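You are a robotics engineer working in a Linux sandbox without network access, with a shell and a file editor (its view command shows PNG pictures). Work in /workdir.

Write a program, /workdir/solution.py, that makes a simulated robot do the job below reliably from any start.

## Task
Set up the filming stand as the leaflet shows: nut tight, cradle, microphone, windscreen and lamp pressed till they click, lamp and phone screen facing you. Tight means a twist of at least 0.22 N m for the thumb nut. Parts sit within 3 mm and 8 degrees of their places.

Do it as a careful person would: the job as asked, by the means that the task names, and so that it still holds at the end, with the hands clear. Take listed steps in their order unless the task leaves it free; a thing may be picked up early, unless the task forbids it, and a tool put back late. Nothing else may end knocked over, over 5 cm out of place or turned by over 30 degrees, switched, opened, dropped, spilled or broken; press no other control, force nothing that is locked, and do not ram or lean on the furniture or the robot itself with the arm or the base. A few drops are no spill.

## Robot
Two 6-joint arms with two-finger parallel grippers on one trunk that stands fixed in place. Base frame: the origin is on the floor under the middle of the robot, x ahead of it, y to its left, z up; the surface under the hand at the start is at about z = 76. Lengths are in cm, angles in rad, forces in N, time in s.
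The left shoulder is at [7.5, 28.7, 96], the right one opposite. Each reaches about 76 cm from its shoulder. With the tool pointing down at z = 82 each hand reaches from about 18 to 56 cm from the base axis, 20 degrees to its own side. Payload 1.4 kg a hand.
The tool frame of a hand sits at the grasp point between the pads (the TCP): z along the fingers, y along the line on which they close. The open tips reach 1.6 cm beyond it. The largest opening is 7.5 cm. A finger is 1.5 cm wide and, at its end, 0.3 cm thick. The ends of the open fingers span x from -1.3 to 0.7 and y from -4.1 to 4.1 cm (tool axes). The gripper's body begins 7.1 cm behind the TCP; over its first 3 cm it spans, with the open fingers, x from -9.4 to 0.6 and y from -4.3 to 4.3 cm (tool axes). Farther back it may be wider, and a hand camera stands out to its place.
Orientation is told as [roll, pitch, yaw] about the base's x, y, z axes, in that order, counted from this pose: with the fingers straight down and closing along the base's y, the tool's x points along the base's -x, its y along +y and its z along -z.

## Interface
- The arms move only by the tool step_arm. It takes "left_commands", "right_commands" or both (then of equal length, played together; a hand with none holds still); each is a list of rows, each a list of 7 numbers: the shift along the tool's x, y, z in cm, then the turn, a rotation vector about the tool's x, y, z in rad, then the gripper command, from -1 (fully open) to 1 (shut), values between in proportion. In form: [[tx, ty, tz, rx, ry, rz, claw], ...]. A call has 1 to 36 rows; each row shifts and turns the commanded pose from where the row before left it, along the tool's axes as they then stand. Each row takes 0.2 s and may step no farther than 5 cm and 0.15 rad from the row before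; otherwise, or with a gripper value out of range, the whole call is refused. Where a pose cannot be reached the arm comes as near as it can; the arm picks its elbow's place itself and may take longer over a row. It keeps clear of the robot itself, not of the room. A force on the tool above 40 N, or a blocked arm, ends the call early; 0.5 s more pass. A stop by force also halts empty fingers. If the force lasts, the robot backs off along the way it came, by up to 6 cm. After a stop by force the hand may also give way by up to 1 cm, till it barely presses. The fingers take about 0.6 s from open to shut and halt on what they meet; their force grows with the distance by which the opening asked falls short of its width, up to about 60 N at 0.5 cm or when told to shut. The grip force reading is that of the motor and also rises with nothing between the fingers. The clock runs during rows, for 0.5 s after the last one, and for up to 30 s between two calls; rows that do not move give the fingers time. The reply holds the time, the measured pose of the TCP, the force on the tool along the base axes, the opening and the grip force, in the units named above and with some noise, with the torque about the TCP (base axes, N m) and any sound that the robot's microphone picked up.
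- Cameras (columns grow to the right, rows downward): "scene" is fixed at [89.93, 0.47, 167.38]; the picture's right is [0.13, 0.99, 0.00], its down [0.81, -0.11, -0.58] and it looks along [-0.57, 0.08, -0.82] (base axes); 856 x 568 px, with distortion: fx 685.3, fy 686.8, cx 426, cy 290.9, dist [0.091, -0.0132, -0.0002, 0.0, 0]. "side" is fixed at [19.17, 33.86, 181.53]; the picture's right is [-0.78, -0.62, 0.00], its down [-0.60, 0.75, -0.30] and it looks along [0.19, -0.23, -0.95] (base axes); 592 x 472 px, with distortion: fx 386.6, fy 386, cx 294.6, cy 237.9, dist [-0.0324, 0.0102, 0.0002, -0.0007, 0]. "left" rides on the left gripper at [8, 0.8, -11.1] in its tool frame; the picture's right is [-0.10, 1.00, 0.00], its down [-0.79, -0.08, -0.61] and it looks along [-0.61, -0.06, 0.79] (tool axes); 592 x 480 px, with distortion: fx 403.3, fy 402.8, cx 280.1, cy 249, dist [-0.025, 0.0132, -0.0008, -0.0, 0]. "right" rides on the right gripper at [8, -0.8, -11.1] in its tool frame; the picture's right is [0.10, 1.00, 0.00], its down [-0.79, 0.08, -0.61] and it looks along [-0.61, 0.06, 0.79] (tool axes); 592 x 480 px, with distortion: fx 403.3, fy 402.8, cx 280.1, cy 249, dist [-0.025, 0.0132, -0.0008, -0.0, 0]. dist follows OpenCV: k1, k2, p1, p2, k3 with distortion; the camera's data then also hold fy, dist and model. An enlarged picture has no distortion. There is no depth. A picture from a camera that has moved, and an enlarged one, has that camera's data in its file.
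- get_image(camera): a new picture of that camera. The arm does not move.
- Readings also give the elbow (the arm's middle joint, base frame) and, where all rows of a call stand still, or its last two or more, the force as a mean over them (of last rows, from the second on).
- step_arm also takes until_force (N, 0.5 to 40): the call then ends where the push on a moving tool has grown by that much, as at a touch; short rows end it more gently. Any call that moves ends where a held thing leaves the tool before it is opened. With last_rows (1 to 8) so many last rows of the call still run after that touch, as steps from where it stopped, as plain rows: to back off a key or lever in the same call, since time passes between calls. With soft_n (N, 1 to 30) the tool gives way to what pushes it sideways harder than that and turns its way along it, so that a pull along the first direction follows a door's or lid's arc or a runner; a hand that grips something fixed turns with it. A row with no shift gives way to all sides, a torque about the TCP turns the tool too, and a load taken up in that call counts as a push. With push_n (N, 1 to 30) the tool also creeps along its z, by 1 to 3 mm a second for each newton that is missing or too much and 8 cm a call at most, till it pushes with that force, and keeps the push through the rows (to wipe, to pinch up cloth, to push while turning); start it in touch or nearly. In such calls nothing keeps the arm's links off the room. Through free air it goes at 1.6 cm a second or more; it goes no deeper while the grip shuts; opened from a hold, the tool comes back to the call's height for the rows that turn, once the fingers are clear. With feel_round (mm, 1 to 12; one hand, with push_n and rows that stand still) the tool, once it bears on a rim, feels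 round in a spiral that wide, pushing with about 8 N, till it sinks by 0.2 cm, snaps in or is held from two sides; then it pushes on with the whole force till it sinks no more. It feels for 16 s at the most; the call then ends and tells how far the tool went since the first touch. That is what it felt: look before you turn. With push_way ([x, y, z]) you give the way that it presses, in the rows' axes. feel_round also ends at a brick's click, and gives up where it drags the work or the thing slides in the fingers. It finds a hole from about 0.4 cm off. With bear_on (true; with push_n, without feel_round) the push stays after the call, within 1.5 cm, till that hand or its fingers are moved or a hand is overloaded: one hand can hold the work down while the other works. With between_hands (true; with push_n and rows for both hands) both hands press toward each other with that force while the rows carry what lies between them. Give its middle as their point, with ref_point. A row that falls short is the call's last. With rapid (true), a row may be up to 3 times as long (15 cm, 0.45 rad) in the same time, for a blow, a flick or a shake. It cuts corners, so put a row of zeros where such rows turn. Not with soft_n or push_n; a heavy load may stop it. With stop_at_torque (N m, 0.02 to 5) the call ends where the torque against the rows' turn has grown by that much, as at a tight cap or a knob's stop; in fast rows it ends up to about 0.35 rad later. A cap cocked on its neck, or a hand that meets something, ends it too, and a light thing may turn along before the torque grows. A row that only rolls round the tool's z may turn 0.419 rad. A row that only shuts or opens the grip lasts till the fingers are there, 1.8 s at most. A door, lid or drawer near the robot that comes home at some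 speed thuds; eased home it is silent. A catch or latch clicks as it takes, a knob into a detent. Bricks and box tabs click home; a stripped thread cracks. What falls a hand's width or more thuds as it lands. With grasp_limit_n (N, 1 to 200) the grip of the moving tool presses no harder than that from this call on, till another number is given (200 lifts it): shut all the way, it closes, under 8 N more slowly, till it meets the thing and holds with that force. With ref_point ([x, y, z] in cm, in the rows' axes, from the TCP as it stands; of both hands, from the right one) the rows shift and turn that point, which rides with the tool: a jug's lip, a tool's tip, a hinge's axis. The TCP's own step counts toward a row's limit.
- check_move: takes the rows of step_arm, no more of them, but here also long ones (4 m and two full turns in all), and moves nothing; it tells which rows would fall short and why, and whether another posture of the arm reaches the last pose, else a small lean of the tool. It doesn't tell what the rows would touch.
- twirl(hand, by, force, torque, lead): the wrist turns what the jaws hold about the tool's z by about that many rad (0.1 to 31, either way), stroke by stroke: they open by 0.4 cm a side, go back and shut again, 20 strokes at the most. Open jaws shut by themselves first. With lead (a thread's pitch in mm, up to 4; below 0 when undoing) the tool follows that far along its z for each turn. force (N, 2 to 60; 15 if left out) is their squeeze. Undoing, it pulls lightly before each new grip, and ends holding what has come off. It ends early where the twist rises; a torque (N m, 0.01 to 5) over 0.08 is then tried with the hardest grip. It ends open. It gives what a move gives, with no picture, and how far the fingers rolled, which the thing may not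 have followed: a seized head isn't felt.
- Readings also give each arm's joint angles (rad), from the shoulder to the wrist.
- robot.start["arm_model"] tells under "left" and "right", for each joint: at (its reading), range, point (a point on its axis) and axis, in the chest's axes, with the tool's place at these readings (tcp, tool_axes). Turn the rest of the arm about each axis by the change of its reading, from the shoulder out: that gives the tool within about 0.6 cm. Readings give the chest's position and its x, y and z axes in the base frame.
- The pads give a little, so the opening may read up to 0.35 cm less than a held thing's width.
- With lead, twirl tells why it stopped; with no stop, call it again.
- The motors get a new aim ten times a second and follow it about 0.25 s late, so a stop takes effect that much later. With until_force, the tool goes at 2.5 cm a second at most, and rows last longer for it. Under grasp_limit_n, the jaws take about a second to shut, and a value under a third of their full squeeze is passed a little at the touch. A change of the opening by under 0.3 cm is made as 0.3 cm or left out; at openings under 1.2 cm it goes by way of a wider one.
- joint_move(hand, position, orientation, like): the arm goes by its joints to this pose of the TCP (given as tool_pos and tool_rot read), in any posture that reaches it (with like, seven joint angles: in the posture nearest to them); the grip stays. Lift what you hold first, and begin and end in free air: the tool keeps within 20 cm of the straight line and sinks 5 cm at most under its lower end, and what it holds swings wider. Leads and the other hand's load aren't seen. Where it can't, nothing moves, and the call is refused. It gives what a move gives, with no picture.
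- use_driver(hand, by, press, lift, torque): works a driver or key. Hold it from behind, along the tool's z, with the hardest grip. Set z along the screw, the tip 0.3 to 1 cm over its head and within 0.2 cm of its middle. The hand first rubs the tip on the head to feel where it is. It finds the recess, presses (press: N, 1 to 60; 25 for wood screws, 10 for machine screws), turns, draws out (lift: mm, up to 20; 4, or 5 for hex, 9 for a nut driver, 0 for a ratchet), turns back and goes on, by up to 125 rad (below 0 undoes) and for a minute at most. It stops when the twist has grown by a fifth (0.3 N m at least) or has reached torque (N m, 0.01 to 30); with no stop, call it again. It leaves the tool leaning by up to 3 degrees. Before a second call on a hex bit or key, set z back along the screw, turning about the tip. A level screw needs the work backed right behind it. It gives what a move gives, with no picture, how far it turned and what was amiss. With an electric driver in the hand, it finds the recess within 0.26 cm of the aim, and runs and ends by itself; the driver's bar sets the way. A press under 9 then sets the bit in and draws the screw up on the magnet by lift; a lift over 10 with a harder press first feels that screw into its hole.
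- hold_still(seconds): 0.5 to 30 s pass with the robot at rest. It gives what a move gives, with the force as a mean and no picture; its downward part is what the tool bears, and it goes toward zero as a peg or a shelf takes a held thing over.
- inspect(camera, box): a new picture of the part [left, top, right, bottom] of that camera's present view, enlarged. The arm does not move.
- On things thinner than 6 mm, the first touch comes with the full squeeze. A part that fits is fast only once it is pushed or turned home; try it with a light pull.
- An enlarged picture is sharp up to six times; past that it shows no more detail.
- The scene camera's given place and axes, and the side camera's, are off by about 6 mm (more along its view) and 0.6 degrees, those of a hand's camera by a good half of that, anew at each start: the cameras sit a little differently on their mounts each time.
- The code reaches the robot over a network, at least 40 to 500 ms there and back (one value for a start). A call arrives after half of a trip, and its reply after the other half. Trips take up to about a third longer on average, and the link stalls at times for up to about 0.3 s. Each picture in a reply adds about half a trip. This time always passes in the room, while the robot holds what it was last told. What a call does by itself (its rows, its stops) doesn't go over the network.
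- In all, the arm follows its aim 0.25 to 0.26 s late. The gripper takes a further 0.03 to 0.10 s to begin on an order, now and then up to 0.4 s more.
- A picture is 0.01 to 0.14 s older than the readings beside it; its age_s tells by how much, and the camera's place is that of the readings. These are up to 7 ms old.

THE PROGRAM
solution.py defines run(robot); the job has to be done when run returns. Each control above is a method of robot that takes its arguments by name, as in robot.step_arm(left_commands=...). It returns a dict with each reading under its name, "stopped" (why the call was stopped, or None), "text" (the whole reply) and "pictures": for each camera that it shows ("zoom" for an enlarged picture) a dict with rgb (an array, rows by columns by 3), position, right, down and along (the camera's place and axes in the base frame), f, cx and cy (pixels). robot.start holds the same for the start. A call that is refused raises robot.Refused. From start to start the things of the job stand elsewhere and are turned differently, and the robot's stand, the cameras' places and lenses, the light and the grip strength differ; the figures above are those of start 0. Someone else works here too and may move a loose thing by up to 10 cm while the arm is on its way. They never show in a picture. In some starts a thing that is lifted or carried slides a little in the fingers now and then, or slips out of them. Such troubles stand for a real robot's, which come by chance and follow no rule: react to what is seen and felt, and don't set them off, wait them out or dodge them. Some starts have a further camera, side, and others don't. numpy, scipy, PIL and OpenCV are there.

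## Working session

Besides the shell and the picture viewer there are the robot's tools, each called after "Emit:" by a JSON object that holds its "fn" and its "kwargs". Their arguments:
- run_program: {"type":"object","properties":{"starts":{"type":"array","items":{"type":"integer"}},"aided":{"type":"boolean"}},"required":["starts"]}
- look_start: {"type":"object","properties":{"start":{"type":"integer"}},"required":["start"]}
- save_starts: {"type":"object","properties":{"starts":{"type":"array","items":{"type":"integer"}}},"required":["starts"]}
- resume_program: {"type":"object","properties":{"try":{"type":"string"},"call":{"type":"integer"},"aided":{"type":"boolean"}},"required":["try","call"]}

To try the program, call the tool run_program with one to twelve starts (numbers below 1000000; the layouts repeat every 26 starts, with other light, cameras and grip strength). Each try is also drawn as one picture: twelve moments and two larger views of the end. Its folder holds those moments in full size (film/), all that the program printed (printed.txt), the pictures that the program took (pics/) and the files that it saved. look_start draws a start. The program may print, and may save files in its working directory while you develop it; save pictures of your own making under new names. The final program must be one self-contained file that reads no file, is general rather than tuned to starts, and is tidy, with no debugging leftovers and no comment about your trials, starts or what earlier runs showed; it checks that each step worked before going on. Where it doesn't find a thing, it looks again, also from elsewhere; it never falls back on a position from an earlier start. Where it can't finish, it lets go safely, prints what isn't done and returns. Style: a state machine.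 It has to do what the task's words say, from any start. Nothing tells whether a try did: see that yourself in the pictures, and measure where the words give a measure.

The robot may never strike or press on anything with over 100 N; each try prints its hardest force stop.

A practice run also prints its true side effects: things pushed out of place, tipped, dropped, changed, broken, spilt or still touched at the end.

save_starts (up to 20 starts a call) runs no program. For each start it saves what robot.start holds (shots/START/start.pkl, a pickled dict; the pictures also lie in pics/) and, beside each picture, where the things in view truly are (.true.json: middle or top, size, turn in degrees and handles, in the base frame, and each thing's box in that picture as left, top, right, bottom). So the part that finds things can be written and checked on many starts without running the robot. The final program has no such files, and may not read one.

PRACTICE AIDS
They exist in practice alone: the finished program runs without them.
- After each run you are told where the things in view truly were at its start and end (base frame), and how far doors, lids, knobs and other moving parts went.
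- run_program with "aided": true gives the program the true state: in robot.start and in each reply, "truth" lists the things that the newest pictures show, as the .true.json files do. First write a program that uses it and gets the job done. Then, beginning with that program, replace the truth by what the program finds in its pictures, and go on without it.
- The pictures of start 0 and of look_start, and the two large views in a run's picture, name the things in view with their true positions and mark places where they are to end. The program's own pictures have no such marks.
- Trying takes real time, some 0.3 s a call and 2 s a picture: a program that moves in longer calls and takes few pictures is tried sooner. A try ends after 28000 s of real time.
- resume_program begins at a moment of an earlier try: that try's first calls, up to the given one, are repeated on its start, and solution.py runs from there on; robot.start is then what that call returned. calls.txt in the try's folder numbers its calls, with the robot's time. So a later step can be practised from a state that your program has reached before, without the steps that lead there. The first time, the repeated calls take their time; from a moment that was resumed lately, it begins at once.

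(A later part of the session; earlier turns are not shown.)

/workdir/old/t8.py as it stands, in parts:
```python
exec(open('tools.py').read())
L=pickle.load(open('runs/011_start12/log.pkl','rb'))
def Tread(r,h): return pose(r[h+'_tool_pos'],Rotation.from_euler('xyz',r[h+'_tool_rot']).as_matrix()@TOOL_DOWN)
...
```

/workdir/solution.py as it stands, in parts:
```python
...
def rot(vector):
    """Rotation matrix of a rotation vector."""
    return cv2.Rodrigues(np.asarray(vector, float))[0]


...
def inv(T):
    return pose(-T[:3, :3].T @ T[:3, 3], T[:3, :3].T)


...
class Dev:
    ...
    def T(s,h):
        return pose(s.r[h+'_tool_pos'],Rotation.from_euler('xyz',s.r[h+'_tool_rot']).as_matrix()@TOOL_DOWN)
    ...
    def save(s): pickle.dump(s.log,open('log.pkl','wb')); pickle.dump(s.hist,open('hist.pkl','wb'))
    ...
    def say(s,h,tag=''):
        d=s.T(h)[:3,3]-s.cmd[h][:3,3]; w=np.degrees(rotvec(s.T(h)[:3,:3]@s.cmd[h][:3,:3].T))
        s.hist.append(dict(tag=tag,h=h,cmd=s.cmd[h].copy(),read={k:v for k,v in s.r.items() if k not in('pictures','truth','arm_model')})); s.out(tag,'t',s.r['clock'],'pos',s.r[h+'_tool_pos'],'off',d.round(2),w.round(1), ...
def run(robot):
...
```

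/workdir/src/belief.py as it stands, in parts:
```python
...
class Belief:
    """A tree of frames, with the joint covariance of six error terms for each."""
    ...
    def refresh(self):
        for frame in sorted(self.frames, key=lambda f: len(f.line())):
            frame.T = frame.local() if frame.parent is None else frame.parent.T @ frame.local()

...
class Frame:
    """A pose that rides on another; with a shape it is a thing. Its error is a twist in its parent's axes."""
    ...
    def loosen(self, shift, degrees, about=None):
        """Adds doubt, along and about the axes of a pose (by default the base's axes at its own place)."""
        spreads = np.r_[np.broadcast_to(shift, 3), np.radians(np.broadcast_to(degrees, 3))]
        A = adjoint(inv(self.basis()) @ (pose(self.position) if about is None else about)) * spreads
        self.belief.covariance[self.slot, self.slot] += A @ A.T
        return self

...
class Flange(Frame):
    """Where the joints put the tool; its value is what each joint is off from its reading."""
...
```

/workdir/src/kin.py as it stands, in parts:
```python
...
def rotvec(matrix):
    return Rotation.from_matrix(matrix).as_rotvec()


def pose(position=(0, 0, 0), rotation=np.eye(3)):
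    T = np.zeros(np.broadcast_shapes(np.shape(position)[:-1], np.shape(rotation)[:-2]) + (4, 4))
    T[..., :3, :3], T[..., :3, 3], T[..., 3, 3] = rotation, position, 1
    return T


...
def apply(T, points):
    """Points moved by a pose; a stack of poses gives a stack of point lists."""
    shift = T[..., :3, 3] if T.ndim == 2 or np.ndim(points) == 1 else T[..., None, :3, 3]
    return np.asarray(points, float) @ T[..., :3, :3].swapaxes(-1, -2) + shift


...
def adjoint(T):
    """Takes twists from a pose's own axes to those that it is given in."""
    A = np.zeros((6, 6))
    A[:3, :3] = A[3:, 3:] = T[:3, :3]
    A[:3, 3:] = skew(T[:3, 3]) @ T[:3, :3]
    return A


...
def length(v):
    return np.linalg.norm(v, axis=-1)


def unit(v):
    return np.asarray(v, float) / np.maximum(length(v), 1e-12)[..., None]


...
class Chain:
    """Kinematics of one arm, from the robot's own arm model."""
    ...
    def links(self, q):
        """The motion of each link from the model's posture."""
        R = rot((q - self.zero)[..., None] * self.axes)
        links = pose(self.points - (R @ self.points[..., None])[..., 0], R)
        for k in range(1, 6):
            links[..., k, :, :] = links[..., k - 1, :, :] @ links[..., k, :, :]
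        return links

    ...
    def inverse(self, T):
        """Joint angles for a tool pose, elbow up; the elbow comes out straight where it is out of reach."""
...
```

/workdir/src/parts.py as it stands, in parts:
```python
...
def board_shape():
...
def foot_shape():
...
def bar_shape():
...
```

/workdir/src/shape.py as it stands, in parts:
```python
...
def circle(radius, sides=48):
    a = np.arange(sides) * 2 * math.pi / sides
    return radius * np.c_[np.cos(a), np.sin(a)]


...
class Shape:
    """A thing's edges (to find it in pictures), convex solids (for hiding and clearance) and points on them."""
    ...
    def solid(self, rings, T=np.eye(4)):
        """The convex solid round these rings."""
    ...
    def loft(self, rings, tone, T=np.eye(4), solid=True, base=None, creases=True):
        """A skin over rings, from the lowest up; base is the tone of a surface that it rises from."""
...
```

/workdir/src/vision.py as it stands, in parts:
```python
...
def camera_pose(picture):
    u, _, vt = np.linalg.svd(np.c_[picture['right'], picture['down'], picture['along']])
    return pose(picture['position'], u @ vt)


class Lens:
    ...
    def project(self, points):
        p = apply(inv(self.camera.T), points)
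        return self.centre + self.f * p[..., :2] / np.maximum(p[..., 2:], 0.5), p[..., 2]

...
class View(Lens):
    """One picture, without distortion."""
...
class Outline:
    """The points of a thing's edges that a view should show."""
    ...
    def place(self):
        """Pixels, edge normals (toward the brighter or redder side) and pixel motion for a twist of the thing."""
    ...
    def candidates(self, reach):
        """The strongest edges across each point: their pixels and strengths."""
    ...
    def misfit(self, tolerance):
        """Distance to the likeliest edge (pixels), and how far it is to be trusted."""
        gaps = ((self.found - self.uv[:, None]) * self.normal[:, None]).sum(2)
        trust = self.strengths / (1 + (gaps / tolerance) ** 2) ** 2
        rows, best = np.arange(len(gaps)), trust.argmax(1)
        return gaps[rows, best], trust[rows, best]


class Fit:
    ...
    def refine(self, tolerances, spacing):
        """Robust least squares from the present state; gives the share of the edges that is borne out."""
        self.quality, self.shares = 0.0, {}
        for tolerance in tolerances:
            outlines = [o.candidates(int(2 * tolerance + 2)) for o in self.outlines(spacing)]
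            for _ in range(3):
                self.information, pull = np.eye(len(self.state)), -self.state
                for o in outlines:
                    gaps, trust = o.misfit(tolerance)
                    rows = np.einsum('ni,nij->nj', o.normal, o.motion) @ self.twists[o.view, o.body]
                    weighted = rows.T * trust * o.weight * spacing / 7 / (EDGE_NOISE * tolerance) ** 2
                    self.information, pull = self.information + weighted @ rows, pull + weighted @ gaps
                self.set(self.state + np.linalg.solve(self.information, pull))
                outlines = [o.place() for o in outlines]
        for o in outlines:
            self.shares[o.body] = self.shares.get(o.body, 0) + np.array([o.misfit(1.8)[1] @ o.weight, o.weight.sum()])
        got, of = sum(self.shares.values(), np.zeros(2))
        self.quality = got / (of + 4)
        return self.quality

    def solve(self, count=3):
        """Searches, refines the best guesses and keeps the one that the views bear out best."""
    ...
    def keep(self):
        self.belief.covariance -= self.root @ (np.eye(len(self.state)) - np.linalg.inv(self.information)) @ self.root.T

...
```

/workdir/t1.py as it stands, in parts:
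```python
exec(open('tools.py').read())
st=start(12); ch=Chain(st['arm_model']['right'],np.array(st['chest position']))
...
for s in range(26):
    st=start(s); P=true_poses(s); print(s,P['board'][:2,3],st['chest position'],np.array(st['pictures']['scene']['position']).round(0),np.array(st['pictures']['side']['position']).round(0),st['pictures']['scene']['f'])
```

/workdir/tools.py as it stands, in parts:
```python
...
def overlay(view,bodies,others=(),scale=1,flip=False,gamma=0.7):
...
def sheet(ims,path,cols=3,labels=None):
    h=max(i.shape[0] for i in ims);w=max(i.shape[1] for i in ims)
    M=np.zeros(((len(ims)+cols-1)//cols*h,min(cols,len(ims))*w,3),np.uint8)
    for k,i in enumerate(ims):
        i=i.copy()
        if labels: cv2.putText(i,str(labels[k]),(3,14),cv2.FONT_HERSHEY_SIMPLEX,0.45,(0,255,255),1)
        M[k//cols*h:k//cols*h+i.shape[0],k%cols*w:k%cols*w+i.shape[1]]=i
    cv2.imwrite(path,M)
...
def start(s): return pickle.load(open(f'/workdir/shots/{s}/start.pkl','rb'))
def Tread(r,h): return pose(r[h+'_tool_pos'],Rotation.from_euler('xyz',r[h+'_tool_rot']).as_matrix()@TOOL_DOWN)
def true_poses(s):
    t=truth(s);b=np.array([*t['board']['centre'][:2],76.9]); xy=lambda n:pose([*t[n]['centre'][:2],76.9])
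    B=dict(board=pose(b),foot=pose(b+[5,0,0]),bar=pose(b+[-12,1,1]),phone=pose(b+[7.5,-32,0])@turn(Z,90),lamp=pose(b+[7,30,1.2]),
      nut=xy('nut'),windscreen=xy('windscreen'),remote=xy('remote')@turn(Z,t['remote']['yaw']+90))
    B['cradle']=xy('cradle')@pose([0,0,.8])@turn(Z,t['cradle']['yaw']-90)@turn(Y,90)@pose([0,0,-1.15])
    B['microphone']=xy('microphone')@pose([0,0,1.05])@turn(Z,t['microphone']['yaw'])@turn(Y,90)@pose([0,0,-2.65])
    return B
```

```bash
cd /workdir && cat > t2.py <<'E'
exec(open('tools.py').read())
# stations: xn zn yp yo xo zo | xf zf ypf yf
F=np.array([[0.65,-7.1,0.45,3.0,0.6,-7.1,-9.0,-6.3,0.3,1.5],
 [0.65,-5.6,0.23,2.9,0.6,-5.6,-6.5,-5.3,0.23,1.2],
 [0.65,-1.7,0.0,0.65,0.63,-1.68,-2.9,-1.7,0.0,0.5],
 [0.62,0.4,-0.04,0.35,0.6,0.4,-1.4,0.6,-0.04,0.3],
 [0.45,1.25,-0.05,0.2,0.4,1.3,-0.8,1.45,-0.05,0.2]])
if os.path.exists('finger.npy'): F=np.load('finger.npy')
def rings(F,side):
    R=np.stack([F[:,[0,2,1]],F[:,[4,3,5]],F[:,[6,9,7]],F[:,[6,8,7]]],1)*[1,side,1]
    return R if side>0 else R[:,::-1]
def finger(F,side,solid=True):
    R=rings(F,side); s=Shape().loft(R,METAL,solid=False,creases=False)
    if solid:
        for k in range(len(R)-1): s.solid(R[k:k+2])
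    else: s.solids=[]; 
    return s
SH={s:finger(F,s) for s in (1,-1)}
block=Shape().solid(box((-9.4,0.9),(-7,7),(-9.3,-6.6)))
groups=[]
def group(pics,h):
    B=Belief(); cam=Frame(B,'cam',None,inv(Tread(pics[0][1],h))@camera_pose(pics[0][0])).loosen(.3,.35); views=[]
    return dict(B=B,cam=cam,items=[(View(p,cam),[Frame(B,'f',None,pose(Y*s*r[h+'_grip_width']/2),SH[s]) for s in (1,-1)]) for p,r in pics],block=Frame(B,'b',None,np.eye(4),block),nom=cam.T.copy())
L=pickle.load(open('runs/011_start12/log.pkl','rb'))
groups.append(group([(e['pic'],e['read']) for e in L[:10]],'right'))
for run in ('006_start1','010_start1','010_start13'):
    L=pickle.load(open(f'runs/{run}/log.pkl','rb'))
    for h in HANDS:
        es=[e for e in L if e['cam']==h and e['box'] is None][:5]
        if es: groups.append(group([(e['pic'],e['read']) for e in es],h))
for s in range(26):
    st=start(s)
    for h in HANDS: groups.append(group([(st['pictures'][h],st)],h))
def edge_of(o):
    e=o.body.shape.ends; d=e[:,1]-e[:,0]; t=np.clip(((o.points[:,None]-e[:,0])*d).sum(2)/np.maximum((d*d).sum(1),1e-9),0,1)
    k=length(o.points[:,None]-e[:,0]-t[...,None]*d).argmin(1); return k,t[np.arange(len(k)),k]
F0=F.copy()
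for it,tol in enumerate([9,7,5,4,3,2,2,1.5,1.2,1.2,1,1]):
    SH={s:finger(F,s) for s in (1,-1)}; n=F.size
    D={s:np.array([(finger(F+1e-3*np.eye(n)[j].reshape(F.shape),s,False).ends-SH[s].ends)/1e-3 for j in range(n)]) for s in (1,-1)}
    H=np.eye(n)/0.15**2; g=np.zeros(n); tot=[]
    for G in groups:
        pri=np.r_[[.3]*3,np.radians([.35]*3)]; cam=G['cam']
        d=np.r_[cam.T[:3,3]-G['nom'][:3,3],rotvec(cam.T[:3,:3]@G['nom'][:3,:3].T)]
        A=np.diag(1/pri**2); a=-d/pri**2; Bm=np.zeros((6,n)); AD=adjoint(pose(cam.position))
        for v,fs in G['items']:
            for f,s in zip(fs,(1,-1)): f.shape=SH[s]
            for f,s in zip(fs,(1,-1)):
                o=Outline(v,f,fs+[G['block']],6.0)
                if len(o)<3: continue
                o.place().candidates(int(2*tol+2)); gaps,tr=o.misfit(tol); w=tr/tol**2; tot.append(o.misfit(1.8)[1].mean())
                m=np.einsum('ni,nij->nj',o.normal,o.motion); Jp=-m@AD; k,t=edge_of(o)
                dd=D[s][:,k,0]+(D[s][:,k,1]-D[s][:,k,0])*t[:,None]; Jk=np.einsum('jnc,nc->nj',dd,m[:,:3])
                A+=(Jp.T*w)@Jp; Bm+=(Jp.T*w)@Jk; a+=(Jp.T*w)@gaps; H+=(Jk.T*w)@Jk; g+=(Jk.T*w)@gaps
        H-=Bm.T@np.linalg.solve(A,Bm); g-=Bm.T@np.linalg.solve(A,a); G['sys']=(A,Bm,a)
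    dF=np.linalg.solve(H,g) if it>0 else 0*g; F=F+dF.reshape(F.shape)
    for G in groups:
        A,Bm,a=G['sys']; x=np.linalg.solve(A,a-Bm@dF); c=G['cam']; c.put(None,pose(c.position+x[:3],rot(x[3:])@c.T[:3,:3]))
    print(tol,np.mean(tot))
print(F); np.save('finger.npy',F)
E_=np.array([np.r_[G['cam'].position-G['nom'][:3,3],np.degrees(rotvec(G['cam'].T[:3,:3]@G['nom'][:3,:3].T))] for G in groups]); print(E_.mean(0),E_.std(0)); print(E_[:7])
G=groups[0]; ims=[overlay(v,fs,fs+[G['block']],flip=True) for v,fs in [G['items'][k] for k in (2,3,8,9)]]+[overlay(v,fs,fs+[g_['block']],flip=True) for g_ in groups[7:9] for v,fs in g_['items']]
sheet(ims,'v/a.png',3)
E
python3 t2.py
```

```text
9 0.18891157985032622
7 0.31294576617419995
5 0.4544097159607144
4 0.5532798585593319
3 0.6360804709339329
2 0.7107282569008572
2 0.764117717985825
1.5 0.7938681072002458
1.2 0.8054308859515997
1.2 0.808394561802395
1 0.8077827946925326
1 0.807915059513916
[[ 0.65 -7.1   0.47  3.33  0.99 -6.97 -9.   -6.3   0.3   1.5 ]
 [ 0.78 -5.42  0.24  2.75  0.49 -5.82 -6.78 -5.05  0.34  1.2 ]
 [ 0.86 -2.39  0.06  0.76  0.48 -1.02 -3.35 -1.29  0.1   0.5 ]
 [ 0.68  0.41  0.    0.51  0.45  0.45 -1.9   0.31  0.01  0.3 ]
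 [ 0.41  1.71  0.    0.26  0.48  1.73 -0.64  1.71  0.01  0.2 ]]
[ 0.    0.02  0.   -0.03  0.   -0.02] [0.23 0.16 0.28 0.18 0.16 0.16]
[[ 0.15 -0.03  0.22  0.11 -0.02 -0.28]
 [ 0.21  0.18 -0.12 -0.02  0.08 -0.19]
 [ 0.26  0.08  0.1  -0.08  0.16 -0.23]
 [ 0.22  0.13 -0.1  -0.11  0.13 -0.14]
 [ 0.24  0.07  0.07 -0.11  0.16 -0.21]
 [ 0.2  -0.17 -0.48 -0.16  0.01  0.23]
 [ 0.21 -0.06 -0.07 -0.27  0.16  0.14]]
```

View /workdir/v/a.png

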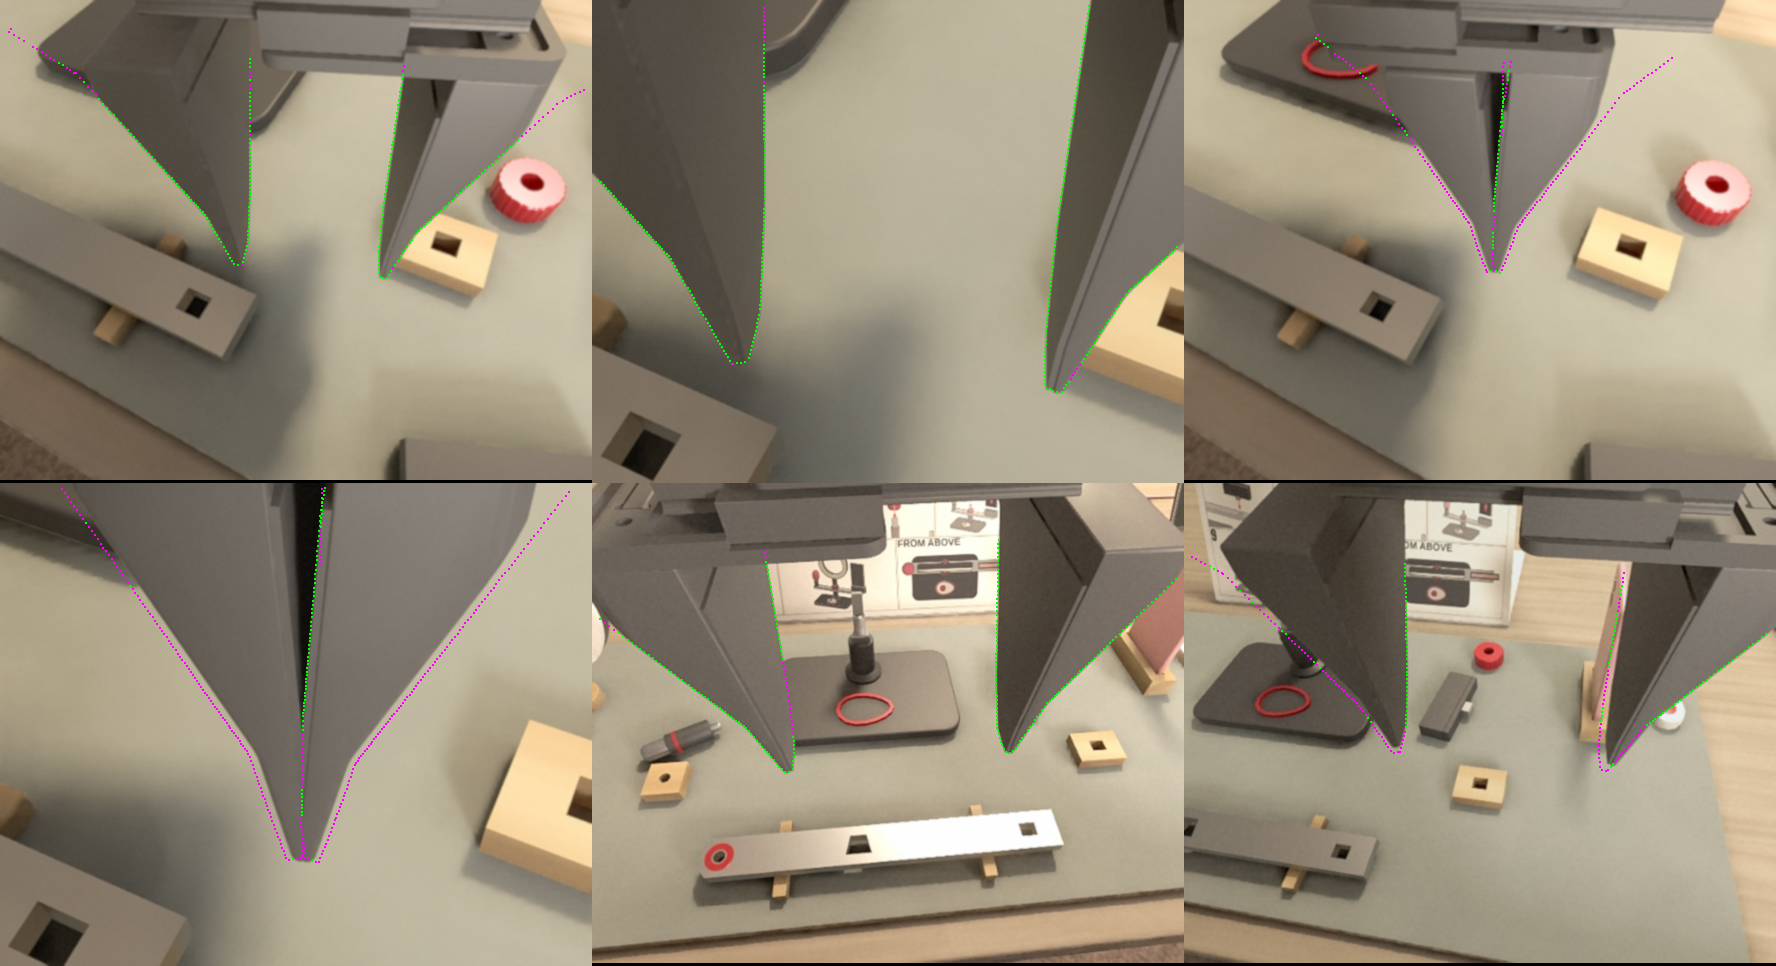

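```bash
cd /workdir && sed -i "s/for e in L\[:10\]\],'right'))/for e in L[:8]],'right'))/; s/for k in (2,3,8,9)/for k in (0,3,6,7)/" t2.py && python3 - <<'E'
import re
s=open('/workdir/t2.py').read()
s=s.replace("        H-=Bm.T@np.linalg.solve(A,Bm); g-=Bm.T@np.linalg.solve(A,a); G['sys']=(A,Bm,a)","        H-=Bm.T@np.linalg.solve(A,Bm); g-=Bm.T@np.linalg.solve(A,a); G['sys']=(A,Bm,a); G['q']=np.mean(tot[-2:])")
s=s.replace("    print(tol,np.mean(tot))","    print(tol,np.mean(tot),len(groups))\n    if it==6: groups=[G for G in groups if G['q']>0.6]")
s=s.replace("F0=F.copy()","""F=np.array([[0.7,-6.6,0.4,3.0,0.6,-6.6,-8.5,-6.3,0.3,1.5],[0.7,-5.2,0.23,2.75,0.6,-5.2,-6.78,-5.05,0.3,1.2],[0.7,-1.5,0.05,0.7,0.6,-1.3,-3.3,-1.3,0.08,0.5],[0.68,0.41,0,0.45,0.5,0.45,-1.9,0.3,0,0.3],[0.45,1.6,0,0.25,0.45,1.6,-0.7,1.65,0,0.2]])""")
s=s.replace("[9,7,5,4,3,2,2,1.5,1.2,1.2,1,1]","[9,7,5,4,3,2,2,1.5,1.2,1.2,1,1,1,1,1,1]")
open('/workdir/t2.py','w').write(s)
E
python3 t2.py
```

```text
9 0.1940027117884504 59
7 0.3293379714718633 59
5 0.4638338708552112 59
4 0.55395280569532 59
3 0.6361907788771701 59
2 0.71764893957228 59
2 0.7764507064030801 59
1.5 0.8580722865725884 47
1.2 0.8685764961827395 47
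1.2 0.8725612215473837 47
1 0.873799059561992 47
1 0.8747596249931985 47
1 0.8747489372947214 47
1 0.8754653531836564 47
1 0.8762531827190352 47
1 0.8770373049219271 47
[[ 0.7  -6.6   0.4   3.41  0.53 -6.43 -8.5  -6.3   0.3   1.5 ]
 [ 0.7  -5.2   0.23  2.62  0.52 -5.56 -6.73 -5.09  0.34  1.2 ]
 [ 0.7  -1.5   0.05  0.76  0.51 -1.07 -3.3  -1.32  0.1   0.5 ]
 [ 0.59  0.35  0.    0.51  0.48  0.42 -1.87  0.25  0.01  0.3 ]
 [ 0.43  1.66  0.    0.27  0.5   1.69 -0.61  1.66  0.01  0.2 ]]
[ 0.    0.    0.   -0.03  0.   -0.02] [0.23 0.16 0.26 0.19 0.16 0.16]
[[ 0.18 -0.03  0.17  0.11 -0.03 -0.29]
 [ 0.25  0.18 -0.17 -0.03  0.05 -0.19]
 [ 0.3   0.07  0.05 -0.09  0.15 -0.23]
 [ 0.25  0.13 -0.15 -0.11  0.09 -0.15]
 [ 0.27  0.07  0.02 -0.12  0.13 -0.23]
 [ 0.23 -0.16 -0.53 -0.15 -0.01  0.24]
 [ 0.24 -0.05 -0.12 -0.26  0.1   0.17]]
```

View /workdir/v/a.png

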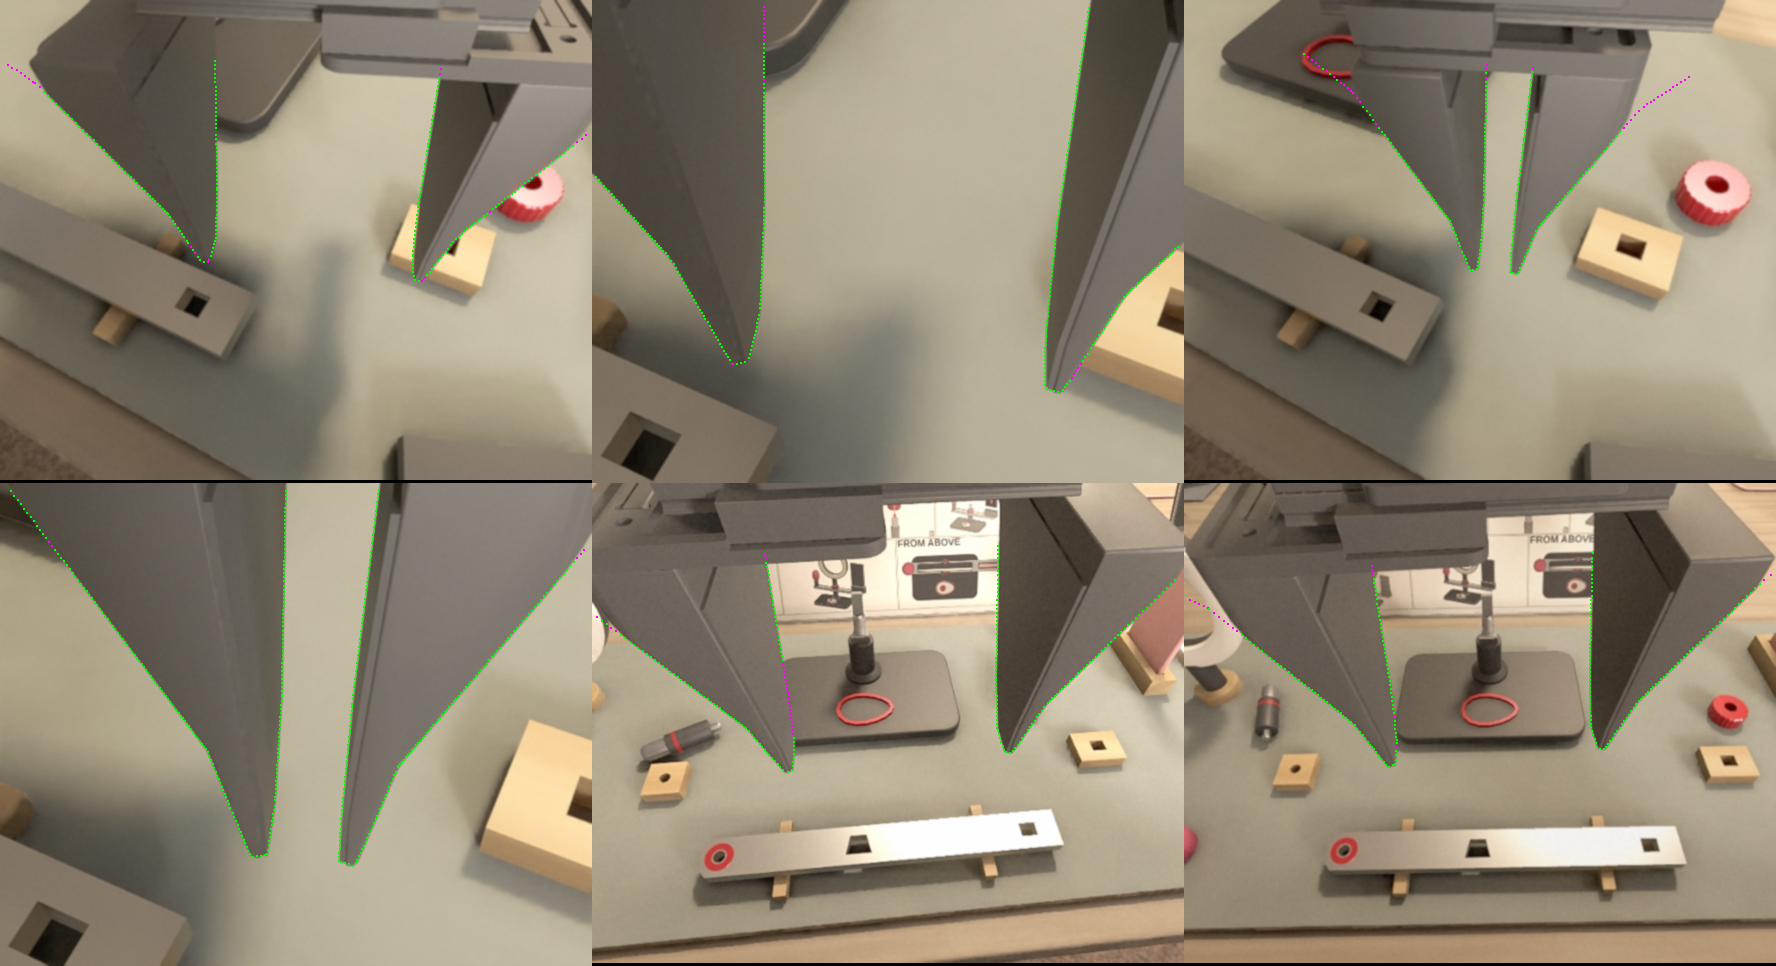

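```bash
cd /workdir && cat > src/hand.py <<'E'


# ---------------------------------------------------------------- the robot's own shapes

FINGER = np.array([  # sections from root to tip: pad and back on the camera's side, then back and pad on the far side
    [(0.70, 0.23, -5.20), (0.52, 2.62, -5.56), (-6.73, 1.20, -5.09), (-6.73, 0.34, -5.09)],
    [(0.70, 0.05, -1.50), (0.51, 0.76, -1.07), (-3.30, 0.50, -1.32), (-3.30, 0.10, -1.32)],
    [(0.59, 0.00, 0.35), (0.48, 0.51, 0.42), (-1.87, 0.30, 0.25), (-1.87, 0.01, 0.25)],
    [(0.43, 0.00, 1.66), (0.50, 0.27, 1.69), (-0.61, 0.20, 1.66), (-0.61, 0.01, 1.66)]])
FINGER_ROOT = np.array([[(0.8, 0.3, -7.9), (0.8, 3.0, -7.9), (-9.4, 2.4, -7.9), (-9.4, 0.3, -7.9)],
                        [(0.8, 0.3, -6.4), (0.8, 3.0, -6.4), (-9.4, 2.4, -6.4), (-9.4, 0.3, -6.4)], FINGER[0]])
OPEN = 7.5


def finger_shape(side):
    rings, root = (r[:, ::side] * [1, side, 1] for r in (FINGER, FINGER_ROOT))
    shape = Shape(0.45).loft(rings, METAL, solid=False, creases=False)
    for k in range(len(rings) - 1):
        shape.solid(rings[k:k + 2])
    shape.grain = 1.0
    return shape.solid(root)


def palm_shape(camera):
    """Rail, motor and camera, in the tool's frame."""
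    shape = Shape(1.0).solid(box((-9.0, 0.8), (-4.7, 4.7), (-9.7, -7.0))).solid(box((-10.0, -7.0), (-1.8, 1.8), (-12.8, -9.5)))
    shape.solid(rod((-4.4, 0, -9.5), (-4.4, 0, -21.0), 3.2))
    shape.solid(box((-1.1, 1.1), (-1.1, 1.1), (-2.3, -0.1)), camera)
    return shape.solid(rod((-2, 0, -12.6), apply(camera, -1.8 * Z), 0.6))


def link_shapes(chain):
    """Upper arm, forearm and wrist housing, where they lie in the arm model's posture."""
    _, shoulder, elbow, pitch = chain.points[:4]
    across, outward = chain.axes[1], -chain.axes[4]
    fore = unit(pitch - elbow)
    upper = Shape(2.5).solid(rod(shoulder, elbow, 4.2))
    forearm = Shape(2.0).solid(rod(elbow + 5 * np.cross(fore, across), pitch, 3.8)).solid(rod(elbow - 4 * across, elbow + 4 * across, 5.5))
    housing = Shape(1.2).solid(rod(pitch - 3.8 * across, pitch + 3.8 * across, 3.5))
    housing.solid(rod(chain.wrist + 3.3 * outward, chain.wrist + 9.5 * outward, 3.3))
    return upper, forearm, housing.solid(rod(pitch, chain.wrist + 5.5 * outward, 3.2))
E
cat > t3.py <<'E'
exec(open('tools.py').read())
L=pickle.load(open('runs/011_start12/log.pkl','rb')); st=start(12); ch=Chain(st['arm_model']['right'],np.array(st['chest position']))
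mount=inv(Tread(L[0]['read'],'right'))@camera_pose(L[0]['pic'])
B=Belief(); P=true_poses(12); board=Frame(B,'board',None,P['board'],board_shape()); foot=Frame(B,'foot',None,P['foot'],foot_shape()); bar=Frame(B,'bar',None,P['bar'],bar_shape())
fl=Flange(B,None,ch,[.7,.7,.7,2,2,3]); palm=Frame(B,'palm',fl,shape=palm_shape(mount)); fs=[Frame(B,'f',fl,pose(Y*s*3.75),finger_shape(s)) for s in (1,-1)]
cam=Frame(B,'cam',fl,pose([.18,-.03,.17])@mount); LS=link_shapes(ch)
fl.reading=ch.inverse(Tread(L[0]['read'],'right')); B.refresh()
f=Fit(B,[View(L[0]['pic'],cam)],[board,foot,bar],fs+[palm]).solve(); print(f.quality,np.degrees(fl.value)); f.keep()
sc=Frame(B,'sc',None,camera_pose(L[10]['pic'])).loosen(.7,.6); ims=[]
def draw(v,flip=False):
    im=overlay(v,fs,fs+[palm],1.3,gamma=0.5); ls=ch.links(fl.reading+fl.value)
    for sh,T,c in [(palm.shape,palm.T,(0,255,255)),(fs[0].shape,fs[0].T,(255,255,0)),(fs[1].shape,fs[1].T,(255,255,0))]+[(s,ls[k+1],(0,120,255)) for k,s in enumerate(LS)]:
        uv,d=v.project(apply(T,sh.cloud))
        for p in (uv[d>3]*1.3).astype(int): cv2.circle(im,tuple(map(int,p)),1,c,-1)
    return cv2.rotate(im,cv2.ROTATE_180) if flip else im
for k in (10,13,16):
    fl.reading=ch.inverse(Tread(L[k]['read'],'right')); B.refresh(); v=View(L[k]['pic'],sc)
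    f=Fit(B,[v],[board,foot,bar],fs+[palm]).solve(); f.keep(); f=Fit(B,[v],[board,foot,bar]+fs,fs+[palm]).solve(); f.keep(); print(f.quality,np.degrees(fl.value)); ims.append(draw(v))
fl.reading=ch.inverse(Tread(st,'right')); B.refresh(); ims.append(draw(View(st['pictures']['scene'],sc)))
sheet(ims,'v/a.png',2)
E
python3 t3.py
```

```text
0.6389312423830172 [-0.4  -0.14  0.25 -0.32 -0.84 -0.07]
0.5999792095294008 [-0.38 -0.25  0.4  -0.44 -0.81 -0.01]
0.6688248631282495 [-0.4  -0.28  0.44 -0.47 -0.83 -0.04]
0.5413610608767108 [-0.4  -0.32  0.51 -0.54 -0.83 -0.03]
```

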